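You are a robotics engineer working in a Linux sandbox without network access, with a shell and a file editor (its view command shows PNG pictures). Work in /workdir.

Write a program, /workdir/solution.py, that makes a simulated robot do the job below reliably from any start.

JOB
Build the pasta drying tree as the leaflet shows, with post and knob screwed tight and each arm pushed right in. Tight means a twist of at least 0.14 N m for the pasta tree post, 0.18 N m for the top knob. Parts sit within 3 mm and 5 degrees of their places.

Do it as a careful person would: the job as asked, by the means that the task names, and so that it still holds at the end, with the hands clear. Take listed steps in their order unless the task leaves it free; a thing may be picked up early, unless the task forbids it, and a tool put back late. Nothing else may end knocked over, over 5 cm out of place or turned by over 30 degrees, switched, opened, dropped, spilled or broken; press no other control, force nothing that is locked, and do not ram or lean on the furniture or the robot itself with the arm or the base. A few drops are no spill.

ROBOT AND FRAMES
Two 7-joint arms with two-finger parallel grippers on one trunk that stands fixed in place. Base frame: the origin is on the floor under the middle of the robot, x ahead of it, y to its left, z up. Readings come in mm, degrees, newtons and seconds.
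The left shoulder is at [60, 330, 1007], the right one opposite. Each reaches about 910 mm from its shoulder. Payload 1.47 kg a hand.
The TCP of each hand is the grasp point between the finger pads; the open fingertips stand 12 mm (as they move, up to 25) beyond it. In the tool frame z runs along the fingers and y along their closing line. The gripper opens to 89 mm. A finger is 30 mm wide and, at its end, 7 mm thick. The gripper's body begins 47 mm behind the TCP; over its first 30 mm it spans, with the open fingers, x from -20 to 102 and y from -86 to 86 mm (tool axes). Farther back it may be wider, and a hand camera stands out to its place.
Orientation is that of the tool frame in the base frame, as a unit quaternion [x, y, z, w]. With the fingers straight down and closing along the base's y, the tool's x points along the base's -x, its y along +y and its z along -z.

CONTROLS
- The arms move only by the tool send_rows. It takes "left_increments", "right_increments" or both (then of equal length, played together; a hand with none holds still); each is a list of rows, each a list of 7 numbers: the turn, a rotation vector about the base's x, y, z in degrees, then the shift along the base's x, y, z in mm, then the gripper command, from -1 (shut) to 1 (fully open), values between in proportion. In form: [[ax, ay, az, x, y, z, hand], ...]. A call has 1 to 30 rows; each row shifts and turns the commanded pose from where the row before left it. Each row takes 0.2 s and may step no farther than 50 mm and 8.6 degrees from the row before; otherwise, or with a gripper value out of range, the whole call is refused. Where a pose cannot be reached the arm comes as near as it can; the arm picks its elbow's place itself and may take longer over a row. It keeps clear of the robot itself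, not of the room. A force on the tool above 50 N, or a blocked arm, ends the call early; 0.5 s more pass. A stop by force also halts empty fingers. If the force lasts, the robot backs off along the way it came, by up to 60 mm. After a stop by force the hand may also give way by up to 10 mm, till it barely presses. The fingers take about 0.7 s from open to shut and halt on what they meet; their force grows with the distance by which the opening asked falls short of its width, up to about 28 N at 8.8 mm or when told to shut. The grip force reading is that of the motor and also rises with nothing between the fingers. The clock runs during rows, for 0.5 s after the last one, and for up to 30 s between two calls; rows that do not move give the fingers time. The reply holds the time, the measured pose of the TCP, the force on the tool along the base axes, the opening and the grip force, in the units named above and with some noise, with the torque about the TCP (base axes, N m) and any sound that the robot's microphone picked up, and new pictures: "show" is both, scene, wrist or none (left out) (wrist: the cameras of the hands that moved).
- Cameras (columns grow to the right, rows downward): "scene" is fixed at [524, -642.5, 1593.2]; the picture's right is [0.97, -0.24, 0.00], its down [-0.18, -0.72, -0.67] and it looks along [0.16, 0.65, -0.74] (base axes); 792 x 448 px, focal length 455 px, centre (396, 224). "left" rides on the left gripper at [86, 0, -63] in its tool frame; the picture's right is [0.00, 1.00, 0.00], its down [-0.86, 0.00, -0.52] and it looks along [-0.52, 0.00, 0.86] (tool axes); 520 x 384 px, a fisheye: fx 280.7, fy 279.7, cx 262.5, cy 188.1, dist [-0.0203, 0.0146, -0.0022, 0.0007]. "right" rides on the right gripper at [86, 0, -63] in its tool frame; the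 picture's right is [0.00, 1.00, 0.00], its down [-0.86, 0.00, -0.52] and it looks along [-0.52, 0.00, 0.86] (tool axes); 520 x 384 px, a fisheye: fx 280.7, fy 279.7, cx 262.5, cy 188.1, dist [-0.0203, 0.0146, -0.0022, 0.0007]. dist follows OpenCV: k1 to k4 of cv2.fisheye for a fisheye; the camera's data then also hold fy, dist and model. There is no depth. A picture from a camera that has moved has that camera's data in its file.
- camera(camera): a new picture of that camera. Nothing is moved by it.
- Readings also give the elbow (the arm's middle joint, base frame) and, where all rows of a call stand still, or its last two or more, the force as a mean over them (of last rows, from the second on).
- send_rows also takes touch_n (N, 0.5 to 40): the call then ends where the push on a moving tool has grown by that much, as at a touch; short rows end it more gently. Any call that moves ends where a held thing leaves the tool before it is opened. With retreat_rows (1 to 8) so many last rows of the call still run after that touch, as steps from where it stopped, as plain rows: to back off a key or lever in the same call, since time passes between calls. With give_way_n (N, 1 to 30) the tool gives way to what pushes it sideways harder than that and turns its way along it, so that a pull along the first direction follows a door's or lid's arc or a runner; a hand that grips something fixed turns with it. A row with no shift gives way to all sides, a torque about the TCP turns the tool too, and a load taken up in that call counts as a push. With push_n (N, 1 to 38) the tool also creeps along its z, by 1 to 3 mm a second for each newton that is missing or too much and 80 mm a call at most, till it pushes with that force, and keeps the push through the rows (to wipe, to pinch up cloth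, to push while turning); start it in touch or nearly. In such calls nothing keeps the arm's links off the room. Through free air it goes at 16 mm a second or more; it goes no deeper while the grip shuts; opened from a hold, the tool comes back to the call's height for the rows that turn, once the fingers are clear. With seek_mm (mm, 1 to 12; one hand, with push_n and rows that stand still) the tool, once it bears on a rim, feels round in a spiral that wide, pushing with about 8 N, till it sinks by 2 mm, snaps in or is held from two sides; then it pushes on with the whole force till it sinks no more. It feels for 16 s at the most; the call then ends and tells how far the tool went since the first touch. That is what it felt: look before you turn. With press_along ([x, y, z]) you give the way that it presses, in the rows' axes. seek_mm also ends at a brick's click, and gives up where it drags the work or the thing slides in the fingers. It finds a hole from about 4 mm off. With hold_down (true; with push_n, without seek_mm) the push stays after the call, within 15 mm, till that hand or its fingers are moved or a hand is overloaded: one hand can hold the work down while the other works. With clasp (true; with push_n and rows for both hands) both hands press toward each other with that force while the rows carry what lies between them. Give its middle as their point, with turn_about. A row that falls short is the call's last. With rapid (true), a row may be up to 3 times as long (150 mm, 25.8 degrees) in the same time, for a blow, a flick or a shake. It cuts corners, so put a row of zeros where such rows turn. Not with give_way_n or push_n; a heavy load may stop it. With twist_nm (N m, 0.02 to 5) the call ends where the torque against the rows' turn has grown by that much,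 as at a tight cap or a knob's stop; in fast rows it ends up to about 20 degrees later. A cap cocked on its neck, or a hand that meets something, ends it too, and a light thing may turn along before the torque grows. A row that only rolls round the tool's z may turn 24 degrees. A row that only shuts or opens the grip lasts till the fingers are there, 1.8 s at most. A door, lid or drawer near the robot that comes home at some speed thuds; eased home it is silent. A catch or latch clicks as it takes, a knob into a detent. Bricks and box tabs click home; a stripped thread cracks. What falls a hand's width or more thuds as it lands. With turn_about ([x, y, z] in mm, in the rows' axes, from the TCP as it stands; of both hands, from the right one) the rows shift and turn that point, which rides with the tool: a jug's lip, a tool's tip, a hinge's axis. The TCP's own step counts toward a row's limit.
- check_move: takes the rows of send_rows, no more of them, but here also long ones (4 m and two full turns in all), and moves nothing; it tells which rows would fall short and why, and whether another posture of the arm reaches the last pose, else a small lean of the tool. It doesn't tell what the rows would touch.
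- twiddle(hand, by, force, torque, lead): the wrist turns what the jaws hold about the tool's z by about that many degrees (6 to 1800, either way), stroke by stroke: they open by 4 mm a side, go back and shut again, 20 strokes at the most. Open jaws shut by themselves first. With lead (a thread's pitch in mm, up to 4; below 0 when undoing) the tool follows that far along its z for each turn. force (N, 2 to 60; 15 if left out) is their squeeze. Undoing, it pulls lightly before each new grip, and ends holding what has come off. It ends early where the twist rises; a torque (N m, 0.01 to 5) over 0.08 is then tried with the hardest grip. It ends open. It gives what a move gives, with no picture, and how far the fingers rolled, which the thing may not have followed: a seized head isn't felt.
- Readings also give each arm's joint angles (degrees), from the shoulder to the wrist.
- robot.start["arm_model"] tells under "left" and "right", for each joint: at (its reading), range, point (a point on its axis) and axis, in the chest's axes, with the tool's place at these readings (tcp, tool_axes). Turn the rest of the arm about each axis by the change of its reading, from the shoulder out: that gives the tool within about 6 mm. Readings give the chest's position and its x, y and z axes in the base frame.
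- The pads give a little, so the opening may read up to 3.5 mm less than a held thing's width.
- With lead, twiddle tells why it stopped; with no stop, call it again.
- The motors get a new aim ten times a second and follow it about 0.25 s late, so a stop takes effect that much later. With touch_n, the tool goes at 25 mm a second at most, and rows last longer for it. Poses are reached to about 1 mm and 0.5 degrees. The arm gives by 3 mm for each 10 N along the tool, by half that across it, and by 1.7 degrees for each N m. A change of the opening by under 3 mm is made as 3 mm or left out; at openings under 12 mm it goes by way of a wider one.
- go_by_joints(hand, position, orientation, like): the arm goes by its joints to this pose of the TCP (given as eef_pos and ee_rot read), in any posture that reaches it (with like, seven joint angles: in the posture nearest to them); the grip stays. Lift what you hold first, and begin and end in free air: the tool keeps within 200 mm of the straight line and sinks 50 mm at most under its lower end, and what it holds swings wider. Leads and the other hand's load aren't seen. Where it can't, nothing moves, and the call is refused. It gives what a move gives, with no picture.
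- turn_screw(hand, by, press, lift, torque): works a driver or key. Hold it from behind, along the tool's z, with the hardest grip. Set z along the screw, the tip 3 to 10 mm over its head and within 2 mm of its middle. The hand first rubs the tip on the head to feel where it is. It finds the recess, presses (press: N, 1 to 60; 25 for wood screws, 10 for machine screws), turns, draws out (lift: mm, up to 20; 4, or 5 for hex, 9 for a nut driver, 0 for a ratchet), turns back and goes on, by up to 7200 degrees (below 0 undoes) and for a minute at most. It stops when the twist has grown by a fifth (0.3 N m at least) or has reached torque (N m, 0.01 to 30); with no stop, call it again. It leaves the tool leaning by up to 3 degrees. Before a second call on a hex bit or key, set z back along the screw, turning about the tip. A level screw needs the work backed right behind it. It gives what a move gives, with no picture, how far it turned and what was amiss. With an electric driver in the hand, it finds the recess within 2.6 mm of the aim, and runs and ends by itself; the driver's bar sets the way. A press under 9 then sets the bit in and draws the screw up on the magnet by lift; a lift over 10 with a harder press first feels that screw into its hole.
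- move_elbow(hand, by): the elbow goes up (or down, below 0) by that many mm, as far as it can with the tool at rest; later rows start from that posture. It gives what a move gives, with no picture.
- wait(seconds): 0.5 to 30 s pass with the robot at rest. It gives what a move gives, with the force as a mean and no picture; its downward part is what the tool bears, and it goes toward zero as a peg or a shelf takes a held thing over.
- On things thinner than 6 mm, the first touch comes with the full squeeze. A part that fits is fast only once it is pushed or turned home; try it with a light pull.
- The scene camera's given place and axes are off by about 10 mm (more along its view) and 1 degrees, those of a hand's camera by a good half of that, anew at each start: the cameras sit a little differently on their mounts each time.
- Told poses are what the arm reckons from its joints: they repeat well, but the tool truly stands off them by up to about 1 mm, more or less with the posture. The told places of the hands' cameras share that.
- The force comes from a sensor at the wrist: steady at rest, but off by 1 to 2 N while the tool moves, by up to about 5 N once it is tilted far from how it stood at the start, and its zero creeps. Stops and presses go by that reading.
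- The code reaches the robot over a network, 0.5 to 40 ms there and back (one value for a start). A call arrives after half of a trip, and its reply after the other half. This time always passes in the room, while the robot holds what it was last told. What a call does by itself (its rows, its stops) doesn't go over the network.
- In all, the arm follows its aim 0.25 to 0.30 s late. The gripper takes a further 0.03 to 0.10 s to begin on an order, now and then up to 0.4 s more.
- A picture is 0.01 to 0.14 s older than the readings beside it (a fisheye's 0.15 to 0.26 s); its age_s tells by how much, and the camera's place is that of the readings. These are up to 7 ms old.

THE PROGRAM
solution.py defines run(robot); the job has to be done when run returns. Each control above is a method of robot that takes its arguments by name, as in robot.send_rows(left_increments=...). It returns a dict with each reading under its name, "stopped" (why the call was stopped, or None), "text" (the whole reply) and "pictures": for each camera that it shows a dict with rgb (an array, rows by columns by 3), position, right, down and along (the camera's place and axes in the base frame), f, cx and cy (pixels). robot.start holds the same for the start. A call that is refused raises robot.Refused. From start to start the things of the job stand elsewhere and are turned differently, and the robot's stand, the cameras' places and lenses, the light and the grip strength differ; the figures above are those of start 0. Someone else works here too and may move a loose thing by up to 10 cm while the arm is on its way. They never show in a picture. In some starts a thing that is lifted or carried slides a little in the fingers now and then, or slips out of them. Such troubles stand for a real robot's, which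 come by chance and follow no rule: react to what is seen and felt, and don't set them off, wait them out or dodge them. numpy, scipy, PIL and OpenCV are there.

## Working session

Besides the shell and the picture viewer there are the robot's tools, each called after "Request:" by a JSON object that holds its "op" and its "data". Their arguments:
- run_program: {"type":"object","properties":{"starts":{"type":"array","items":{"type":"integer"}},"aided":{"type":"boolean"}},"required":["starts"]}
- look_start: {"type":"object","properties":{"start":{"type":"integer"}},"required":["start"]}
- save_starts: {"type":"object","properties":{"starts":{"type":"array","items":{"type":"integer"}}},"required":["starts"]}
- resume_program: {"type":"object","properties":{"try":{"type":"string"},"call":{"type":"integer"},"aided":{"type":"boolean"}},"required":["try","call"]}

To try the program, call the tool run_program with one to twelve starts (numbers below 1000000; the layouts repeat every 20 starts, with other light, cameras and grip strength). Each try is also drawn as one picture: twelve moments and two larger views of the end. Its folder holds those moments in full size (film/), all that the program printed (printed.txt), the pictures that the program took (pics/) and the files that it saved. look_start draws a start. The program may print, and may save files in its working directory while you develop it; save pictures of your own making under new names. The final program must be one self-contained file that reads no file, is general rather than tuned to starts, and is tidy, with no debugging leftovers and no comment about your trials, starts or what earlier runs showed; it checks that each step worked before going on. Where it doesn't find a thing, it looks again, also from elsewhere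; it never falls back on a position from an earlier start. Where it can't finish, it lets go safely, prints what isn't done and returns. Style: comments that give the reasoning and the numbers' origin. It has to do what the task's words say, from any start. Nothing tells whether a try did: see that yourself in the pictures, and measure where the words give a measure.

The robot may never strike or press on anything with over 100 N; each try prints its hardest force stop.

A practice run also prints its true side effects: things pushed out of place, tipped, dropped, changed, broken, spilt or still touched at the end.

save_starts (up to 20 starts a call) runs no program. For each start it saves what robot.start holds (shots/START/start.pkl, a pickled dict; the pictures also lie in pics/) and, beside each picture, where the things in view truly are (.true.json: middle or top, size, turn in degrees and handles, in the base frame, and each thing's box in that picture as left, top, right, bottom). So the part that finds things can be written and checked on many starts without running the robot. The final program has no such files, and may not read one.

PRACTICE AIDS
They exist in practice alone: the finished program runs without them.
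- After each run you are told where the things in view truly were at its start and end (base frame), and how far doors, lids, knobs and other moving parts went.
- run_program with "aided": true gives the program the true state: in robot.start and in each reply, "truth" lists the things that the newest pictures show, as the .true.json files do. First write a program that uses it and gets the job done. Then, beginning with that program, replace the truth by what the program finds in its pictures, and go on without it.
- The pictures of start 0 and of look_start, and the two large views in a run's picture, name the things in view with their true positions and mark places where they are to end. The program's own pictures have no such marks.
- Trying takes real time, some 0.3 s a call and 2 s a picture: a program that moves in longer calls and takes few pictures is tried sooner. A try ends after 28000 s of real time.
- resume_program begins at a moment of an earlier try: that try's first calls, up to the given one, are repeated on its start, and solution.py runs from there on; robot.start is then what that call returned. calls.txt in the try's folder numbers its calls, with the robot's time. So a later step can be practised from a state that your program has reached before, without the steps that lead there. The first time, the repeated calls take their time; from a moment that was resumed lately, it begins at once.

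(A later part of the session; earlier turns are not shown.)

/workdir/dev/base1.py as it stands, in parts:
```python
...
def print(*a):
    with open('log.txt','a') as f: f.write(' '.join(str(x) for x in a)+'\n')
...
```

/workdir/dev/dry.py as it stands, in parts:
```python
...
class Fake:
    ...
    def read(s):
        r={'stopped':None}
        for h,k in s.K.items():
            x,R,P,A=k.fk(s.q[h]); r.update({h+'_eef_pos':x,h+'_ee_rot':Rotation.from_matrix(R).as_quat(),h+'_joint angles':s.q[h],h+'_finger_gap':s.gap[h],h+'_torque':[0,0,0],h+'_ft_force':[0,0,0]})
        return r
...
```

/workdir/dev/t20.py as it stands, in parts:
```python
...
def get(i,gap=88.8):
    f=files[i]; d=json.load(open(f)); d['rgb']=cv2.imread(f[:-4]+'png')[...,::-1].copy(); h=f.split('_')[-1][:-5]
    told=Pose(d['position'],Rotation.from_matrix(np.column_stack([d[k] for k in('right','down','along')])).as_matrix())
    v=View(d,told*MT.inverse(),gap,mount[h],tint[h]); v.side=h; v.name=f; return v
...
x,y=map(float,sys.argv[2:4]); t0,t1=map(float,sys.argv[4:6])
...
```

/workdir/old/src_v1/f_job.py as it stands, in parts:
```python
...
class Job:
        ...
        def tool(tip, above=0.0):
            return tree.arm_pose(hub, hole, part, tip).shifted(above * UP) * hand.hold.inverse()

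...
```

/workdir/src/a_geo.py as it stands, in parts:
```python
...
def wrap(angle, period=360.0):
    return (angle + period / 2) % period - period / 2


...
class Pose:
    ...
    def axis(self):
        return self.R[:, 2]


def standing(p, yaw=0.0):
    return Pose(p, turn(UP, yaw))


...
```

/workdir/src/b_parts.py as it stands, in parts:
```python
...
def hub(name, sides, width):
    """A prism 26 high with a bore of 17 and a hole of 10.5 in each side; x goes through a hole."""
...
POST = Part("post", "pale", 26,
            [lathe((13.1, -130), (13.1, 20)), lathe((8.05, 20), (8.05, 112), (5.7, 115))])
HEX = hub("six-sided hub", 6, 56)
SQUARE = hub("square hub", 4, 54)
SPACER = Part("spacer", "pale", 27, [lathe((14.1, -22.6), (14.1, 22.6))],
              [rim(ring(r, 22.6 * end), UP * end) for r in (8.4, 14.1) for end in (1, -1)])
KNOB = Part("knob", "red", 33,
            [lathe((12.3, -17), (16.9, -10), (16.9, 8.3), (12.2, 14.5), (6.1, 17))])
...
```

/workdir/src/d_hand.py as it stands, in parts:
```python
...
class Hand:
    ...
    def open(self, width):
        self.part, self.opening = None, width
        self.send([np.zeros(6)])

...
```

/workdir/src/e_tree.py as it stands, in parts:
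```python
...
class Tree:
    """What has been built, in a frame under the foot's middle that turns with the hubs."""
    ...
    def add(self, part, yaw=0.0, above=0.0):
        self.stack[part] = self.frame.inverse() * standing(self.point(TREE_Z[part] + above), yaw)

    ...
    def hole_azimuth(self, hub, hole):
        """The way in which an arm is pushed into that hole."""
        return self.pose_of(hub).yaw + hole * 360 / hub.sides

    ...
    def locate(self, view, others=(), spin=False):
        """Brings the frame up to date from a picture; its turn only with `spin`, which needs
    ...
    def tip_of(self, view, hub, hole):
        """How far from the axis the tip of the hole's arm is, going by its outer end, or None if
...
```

View /workdir/v/events048.png

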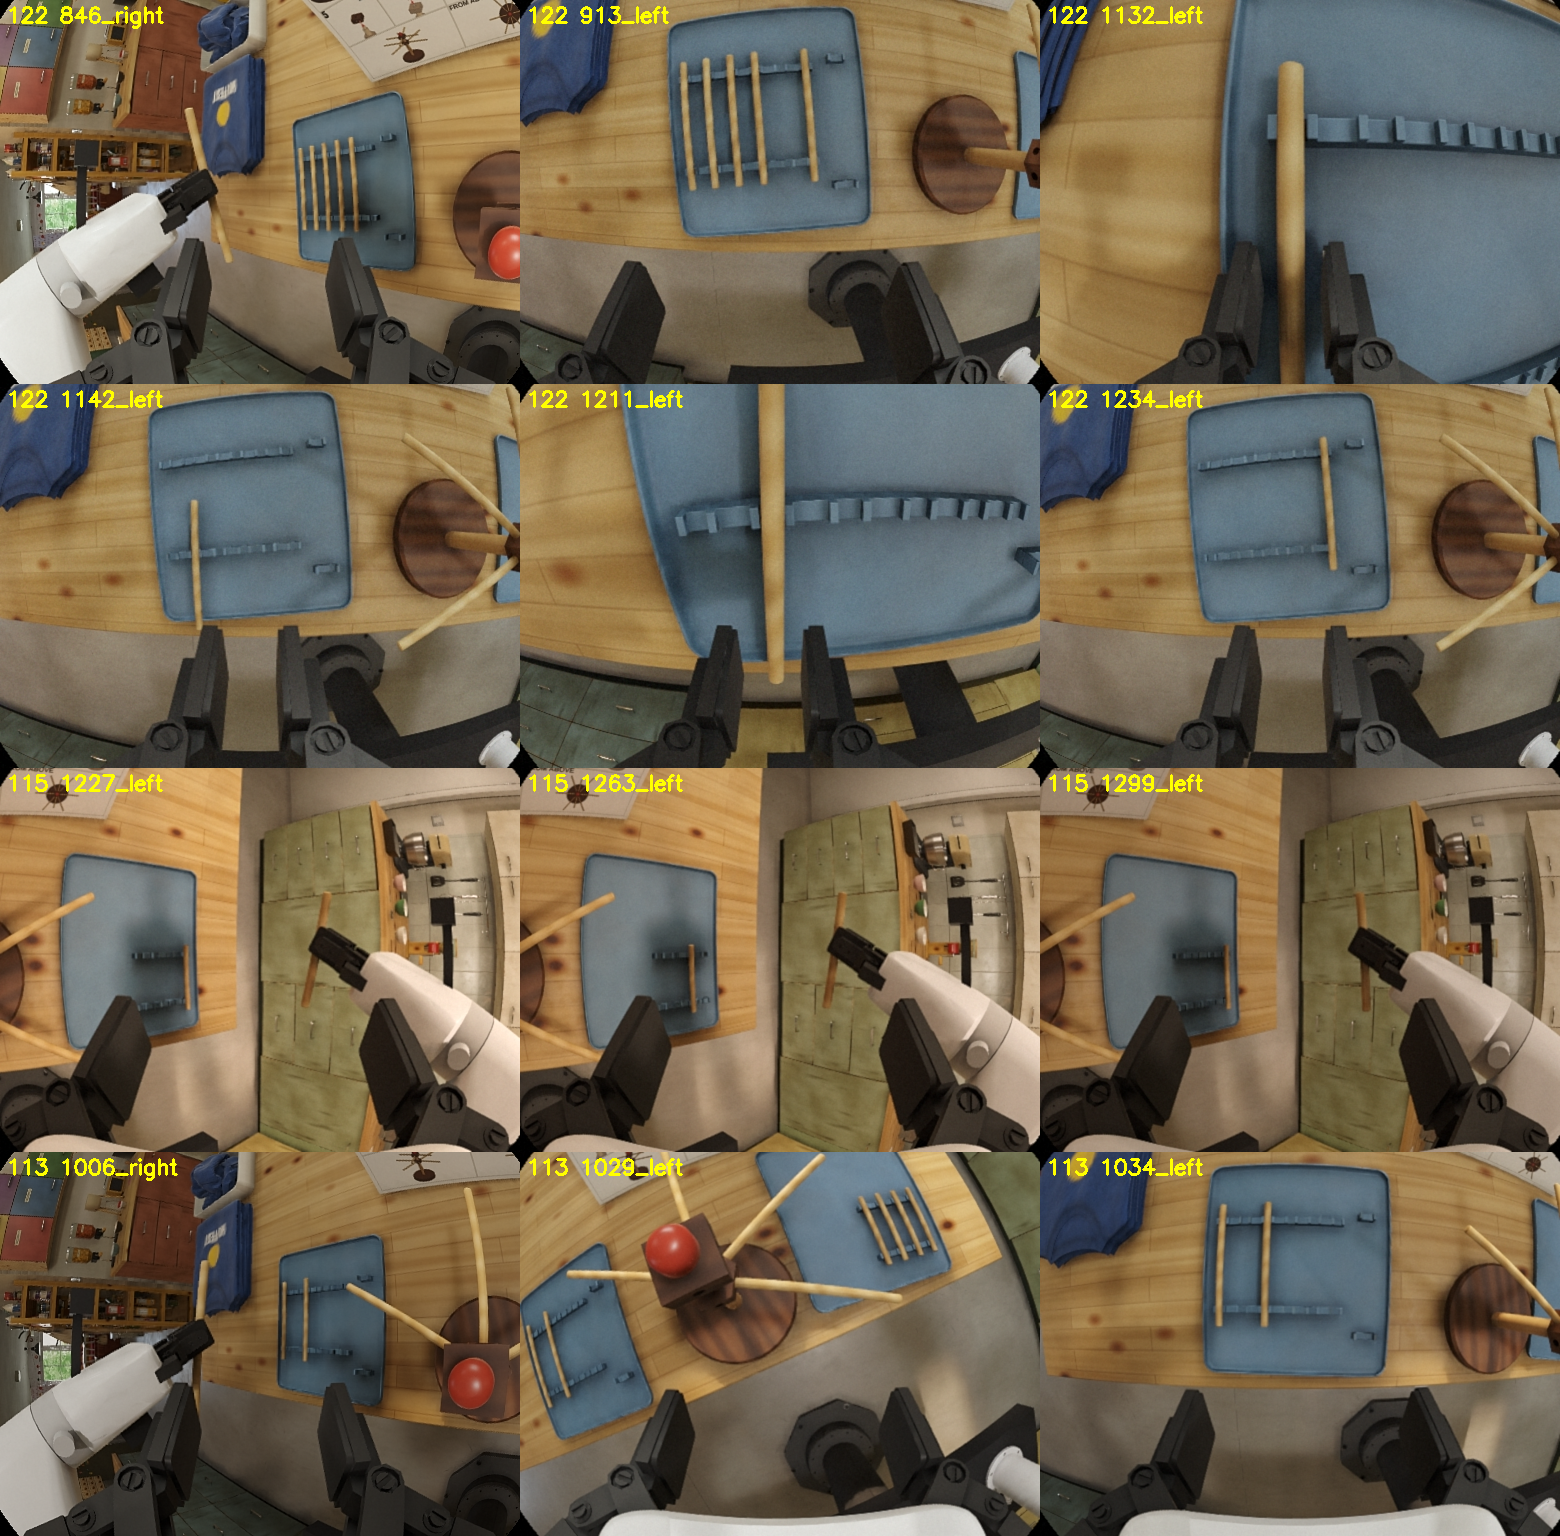

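```bash
cd /workdir && python - <<'EOF'
import re,glob,numpy as np
E={'left':[], 'right':[]}
for f in sorted(glob.glob('runs/039_*/log.txt')+glob.glob('runs/042_*/log.txt')):
    for b in open(f).read().split('== STEP add_arm ')[1:]:
        side=b.split()[0]; m=re.findall(r'ARM tip ([\d.]+) true ([\d.]+)',b)
        for k,(a,t) in enumerate(m): E[side].append((float(a),float(t),k,f.split('/')[1]))
for s,v in E.items():
    a=np.array([x[:2] for x in v]); d=a[:,0]-a[:,1]
    print(s,len(a),'seen pct',np.percentile(a[:,0],[1,10,50,90,99]).round(1),'true',np.percentile(a[:,1],[1,10,50,90,99]).round(1),'err',np.percentile(d,[1,10,50,90,99]).round(1))
    print('  true>12:',[(x[0],x[1],x[2],x[3][4:]) for x in v if x[1]>12.0])
    print('  seen>11.8:',[(x[0],x[1],x[2]) for x in v if x[0]>11.8])
EOF
cat > dev/t21.py <<'EOF'
import sys
sys.argv+=['0','0']
exec(open('dev/t20.py').read())
hy,sy=map(float,os.environ['YAWS'].split()) if (os:=__import__('os')) else 0
EOF
rm dev/t21.py; tail -42 runs/048_start119/calls.txt | awk '{printf "%s:%.1f%s ", $1, $2-p, ($4=="send_rows"?"":"("$4")"); p=$2}'; echo; ls runs/048_start119/pics | grep png | sort -n | tail -7 | tr '\n' ' '; awk '/== STEP add_arm right/{n++} n==4' runs/039_start49/log.txt | sed 's/  */ /g; s/ J [-0-9 ]*/ /' | grep -E "enter|push|ARM|TRUE" | cut -c1-200 | tail -22
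```

```text
left 137 seen pct [ 8.8  9.5 10.4 11.3 13.5] true [10.5 10.7 11.1 11.7 12. ] err [-2.5 -1.7 -0.7  0.2  1.9]
  true>12: [(9.47, 12.04, 0, 'start40'), (9.48, 12.04, 0, 'start54'), (10.4, 12.02, 0, 'start16'), (10.78, 12.19, 0, 'start16')]
  seen>11.8: [(11.96, 11.0, 0), (13.48, 11.1, 0), (13.52, 11.51, 1), (13.64, 11.93, 2), (12.05, 11.07, 0), (11.9, 11.17, 0)]
right 83 seen pct [ 9.6  9.9 10.6 11.3 12.2] true [10.5 10.5 11.5 11.5 11.8] err [-1.9 -1.4 -0.7  0.2  1.6]
  true>12: []
  seen>11.8: [(14.87, 10.66, 0)]
1195:1671.2(camera) 1196:1.9 1197:1.2 1198:0.9 1199:3.5 1200:1.0 1201:1.0 1202:0.9 1203:2.4 1204:1.3 1205:0.8 1206:1.0 1207:2.7 1208:1.1 1209:1.0 1210:1.0 1211:0.9 1212:1.0 1213:1.0 1214:3.0 1215:1.2 1216:1.0 1217:1.0 1218:0.9 1219:6.9 1220:1.2 1221:0.9 1222:1.0 1223:1.0 1224:0.9 1225:1.0 1226:1.2 1227:1.9 1228:1.4 1229:1.0 1230:1.1 1231:1.2 1232:2.0 1233:0.7 1234:0.1(camera) 1235:2.8 1236:1.1(go_by_joints) 
1234_right.png 1238_right.png 1241_right.png 1249_right.png 1258_left.png 1262_right.png 1302_right.png  TRUE foot [653 43 761] y-86 t0; six- [653 43 931] y-59 t0; L r106.0 z928 y2; L r105.8 z928 y-59; L r106.2 z928 y60; L r106.6 z928 y-119; L r106.3 z927 y-59; L r106.0 z927 y0; squa [ 653 43 1002] y-90
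 TRUE foot [653 43 761] y-86 t0; six- [653 43 931] y-59 t0; L r106.0 z928 y2; L r105.8 z928 y-59; L r106.2 z928 y60; L r106.6 z928 y-119; L r106.3 z927 y-59; L r106.0 z927 y0; squa [ 653 43 1002] y-90
 TRUE foot [653 43 761] y-86 t0; six- [653 43 931] y-59 t0; L r106.0 z928 y2; L r105.8 z928 y-59; L r106.2 z928 y60; L r106.6 z928 y-119; L r106.3 z927 y-59; L r106.0 z927 y0; squa [ 653 43 1002] y-90
 enter.move r t1639 [ 555.4 42.6 1016.5] az-0.0 F [-1.2 -0.3 0.7] Tz0.01 g9.9 
 enter.move r t1640 [ 555.1 43.4 1016.6] az0.5 F [-1.2 -0.2 0.9] Tz0.01 g9.9 
 push.worm r t1644 [ 563.1 43.7 1016. ] az0.1 F [-1. -0.5 0.1] Tz-0.01 g9.6 STOP stopped in row 17 (right hand): the force on the tool change
 push.worm r t1650 [ 575. 45. 1015.9] az-0.2 F [-1.7 -0.9 1. ] Tz-0.02 g9.6 STOP stopped in row 27 (right hand): the force on the tool change
 push.worm r t1651 [ 574.8 45.3 1015.9] az-0.3 F [-1.5 -0.6 0.9] Tz0.01 g9.6 STOP stopped in row 2 (right hand): the force on the tool changed
 push_home.open r t1652 [ 574.8 45.2 1015.9] az-0.3 F [-0.9 -0.4 0.9] Tz0.03 g25.6 
 push_home.move r t1653 [ 575. 42.5 1015. ] az0.7 F [-0.7 -0.3 0.8] Tz0.00 g25.6 
 push_home.move r t1654 [ 573.6 43.3 1014.1] az0.2 F [-1. -0.3 0.9] Tz0.01 g25.6 
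 push_home.move r t1655 [ 574.4 42.4 1013.9] az0.1 F [-1.1 -0.2 0.8] Tz-0.01 g25.6 
 push_home.move r t1656 [ 573.9 43.4 1015.2] az0.1 F [-1. -0.5 0.9] Tz0.01 g25.9 
 push_home.shut_on r t1657 [ 573.9 43.4 1015.2] az0.1 F [-1. -0.5 0.8] Tz0.00 g9.9 
 push.worm r t1658 [ 573.9 42.2 1015.2] az0.2 F [-3.1 -0.7 1.1] Tz0.02 g9.9 STOP stopped in row 4 (right hand): the force on the tool changed
 push_home.open r t1659 [ 574.8 41.9 1015.3] az0.3 F [-1.2 -0.5 0.9] Tz0.04 g29.6 
 push_home.move r t1661 [ 573.4 43.5 1054.9] az0.2 F [-1. -0.2 0.6] Tz0.00 g29.6 
 push_home.move r t1662 [ 546.3 42.7 1125.8] az0.4 F [-0.8 -0.3 0.7] Tz-0.01 g29.6 
 TRUE foot [652 43 761] y-86 t0; six- [652 43 931] y-59 t0; L r106.0 z928 y2; L r106.7 z928 y-60; L r105.7 z928 y60; L r106.6 z928 y-120; L r106.3 z927 y-59; L r107.0 z927 y-1; squa [ 653 43 1002] y-9
 ARM tip 10.63 true 11.51
```

```bash
cd /workdir && cat > dev/t21.py <<'EOF'
# arm tips in an unaided try's pictures from above: run x y hexyaw squareyaw
import sys
hy,sy=map(float,sys.argv[4:6]); t_from=float(sys.argv[6]); sys.argv[4:6]=['0','0']
exec(open('dev/t20.py').read())
for i,(n,t) in enumerate(cams):
    v=get(i)
    if t<t_from or not(1085<v.tool.p[2]<1100 and v.eye.axis[2]<-0.98): continue
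    tr=Tree(standing([x,y,740]))
    for p in(POST,SPACER,KNOB): tr.add(p)
    tr.add(HEX,hy); tr.add(SQUARE,sy); tr.locate(v,spin=True); out=[]
    for hub in(HEX,SQUARE):
        for h in range(hub.sides):
            r=tr.tip_of(v,hub,h)
            if r is not None: out.append('%s%+d:%.1f'%('LS'[hub is SQUARE],wrap(tr.hole_azimuth(hub,h)+180),r))
    print(int(t),v.name.split('/')[-1][:-5],*out)
EOF
(timeout 500 python dev/t21.py 048_start119 671 45 -4 -4 1450 > /tmp/o1 2>&1 & timeout 500 python dev/t21.py 048_start121 663 40 0 -1 1000 > /tmp/o2 2>&1; wait); cat /tmp/o1 /tmp/o2; (timeout 250 python dev/t21.py 044_start101 667 40 0 1 1500)
```

```text
121 121
right [-1.82 -6.89  9.5  -0.23  0.12 -0.23] [723.7 107.  740. ] 0.9078341013824884
left [-0.49  1.52 -5.84 -0.05 -0.24 -0.38] [723.9  105.95 740.  ] 0.822429906542056
1480 1128_right L-123:10.6 L-63:10.0 L-3:9.4 L+56:8.0 L+116:8.6 S-3:10.6
1559 1182_right L+176:10.7 L-63:9.1 L-3:6.9 L+56:8.6 L+116:10.0 S-3:8.9 S+86:10.5
1632 1234_right L+175:10.1 L-124:10.3 L-64:9.3 L+115:8.7 S-94:10.3 S+85:7.4
1726 1302_right L+176:10.1 L-123:10.4 L-63:9.1 L+56:13.6 L+116:9.2 S+176:12.6 S-93:9.9 S+86:10.7
123 123
right [ 2.46 -1.91  3.95 -0.22  0.26  0.68] [723.6   61.38 740.  ] 0.7727272727272727
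left [ 5.39  0.71  0.41 -0.22  0.07  0.31] [724.87  62.12 740.  ] 0.8486238532110092
1057 857_left L+0:11.9
1135 911_left L-59:10.8 L+0:8.9
1220 969_left L-59:8.0 L+0:10.3 L+60:10.8
1294 1017_left L-119:10.7 L-59:10.0 L+0:8.6 L+60:8.9
1371 1074_left L-119:9.8 L-59:10.5 L+60:9.3 L+120:10.5
1439 1123_left L-179:9.4 L-119:9.8 L-59:10.4 L+60:9.6 L+120:10.2
1449 1129_right L-120:10.5 L-60:11.0 L+0:10.2 L+59:8.7 L+119:8.7
1517 1178_right L-120:10.6 L-60:11.0 L+0:10.5 L+59:9.0 L+119:9.1 S-1:10.7
1580 1222_right L+179:10.9 L-60:8.5 L+0:8.3 L+59:9.2 L+119:10.3 S-1:8.2 S+88:10.2
1648 1268_right L+179:8.8 L-120:10.3 L-60:9.7 L+59:10.5 L+119:8.6 S-91:10.6 S+88:7.2
1716 1317_right L+179:10.2 L-120:10.0 L+59:13.4 L+119:11.5 S+178:11.1 S-91:9.9 S+88:12.3
125 125
right [ 1.69  0.88  9.32 -0.01  0.27  0.39] [725.36  60.26 740.  ] 0.7918552036199095
left [-3.32 -1.98  8.72 -0.24  0.74  0.16] [723.95  61.84 740.  ] 0.8027522935779816
1539 1142_right L-119:10.9 L-59:11.4 L+0:11.5 L+60:9.9 L+120:9.6 S+1:12.0
1612 1194_right L+179:10.9 L-60:10.0 L+0:8.7 L+59:10.3 S+0:11.7 S+90:16.3
1634 1211_right L+179:11.0 L-60:10.6 L+0:9.3 L+59:10.3 S+0:11.9 S+90:14.0
1657 1229_right L+179:11.0 L-60:10.5 L+0:9.3 L+59:10.3 S+0:11.8 S+90:12.9
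1721 1271_right L+179:9.5 L-120:10.5 L-60:10.5 L+59:10.9 L+119:9.0 S-89:11.2 S+90:11.1
1799 1324_right L+179:10.9 L-120:10.5 L-60:10.5 L+0:10.3 L+59:13.6 L+119:9.6 S-179:11.1 S-89:11.1 S+90:11.9
```

```bash
cd /workdir && cmp solution.py old/solution_v11.py && echo "same as v11" && python3 -m py_compile solution.py && echo compiles && wc -l solution.py && grep -nE "open\(|pickle|truth|\.true|imwrite|np\.save|np\.load|TODO|DEBUG" solution.py; ls -d */ | head -30; ls tries 2>/dev/null | tail -5
```

```text
same as v11
compiles
1774 solution.py
760:    def open(self, width):
766:        self.open(0)
1225:                    hand.open(grasp.opening)
1235:        hand.open(hand.gap + 16)
1342:                hand.open(part.width + 20)
1389:        hand.open(60)
1415:            hand.open(width + 28)
1453:        hand.open(part.width + 20)
1470:            hand.open(SQUARE.width + 20)
1488:        hand.open(way.width + 14)
1621:            hand.open(26)
1629:        hand.open(26)
1635:        hand.open(30)
1727:                        hand.open(min(hand.gap + 20, WIDE))
__pycache__/
dev/
old/
pics/
runs/
shots/
src/
start0/
v/
```

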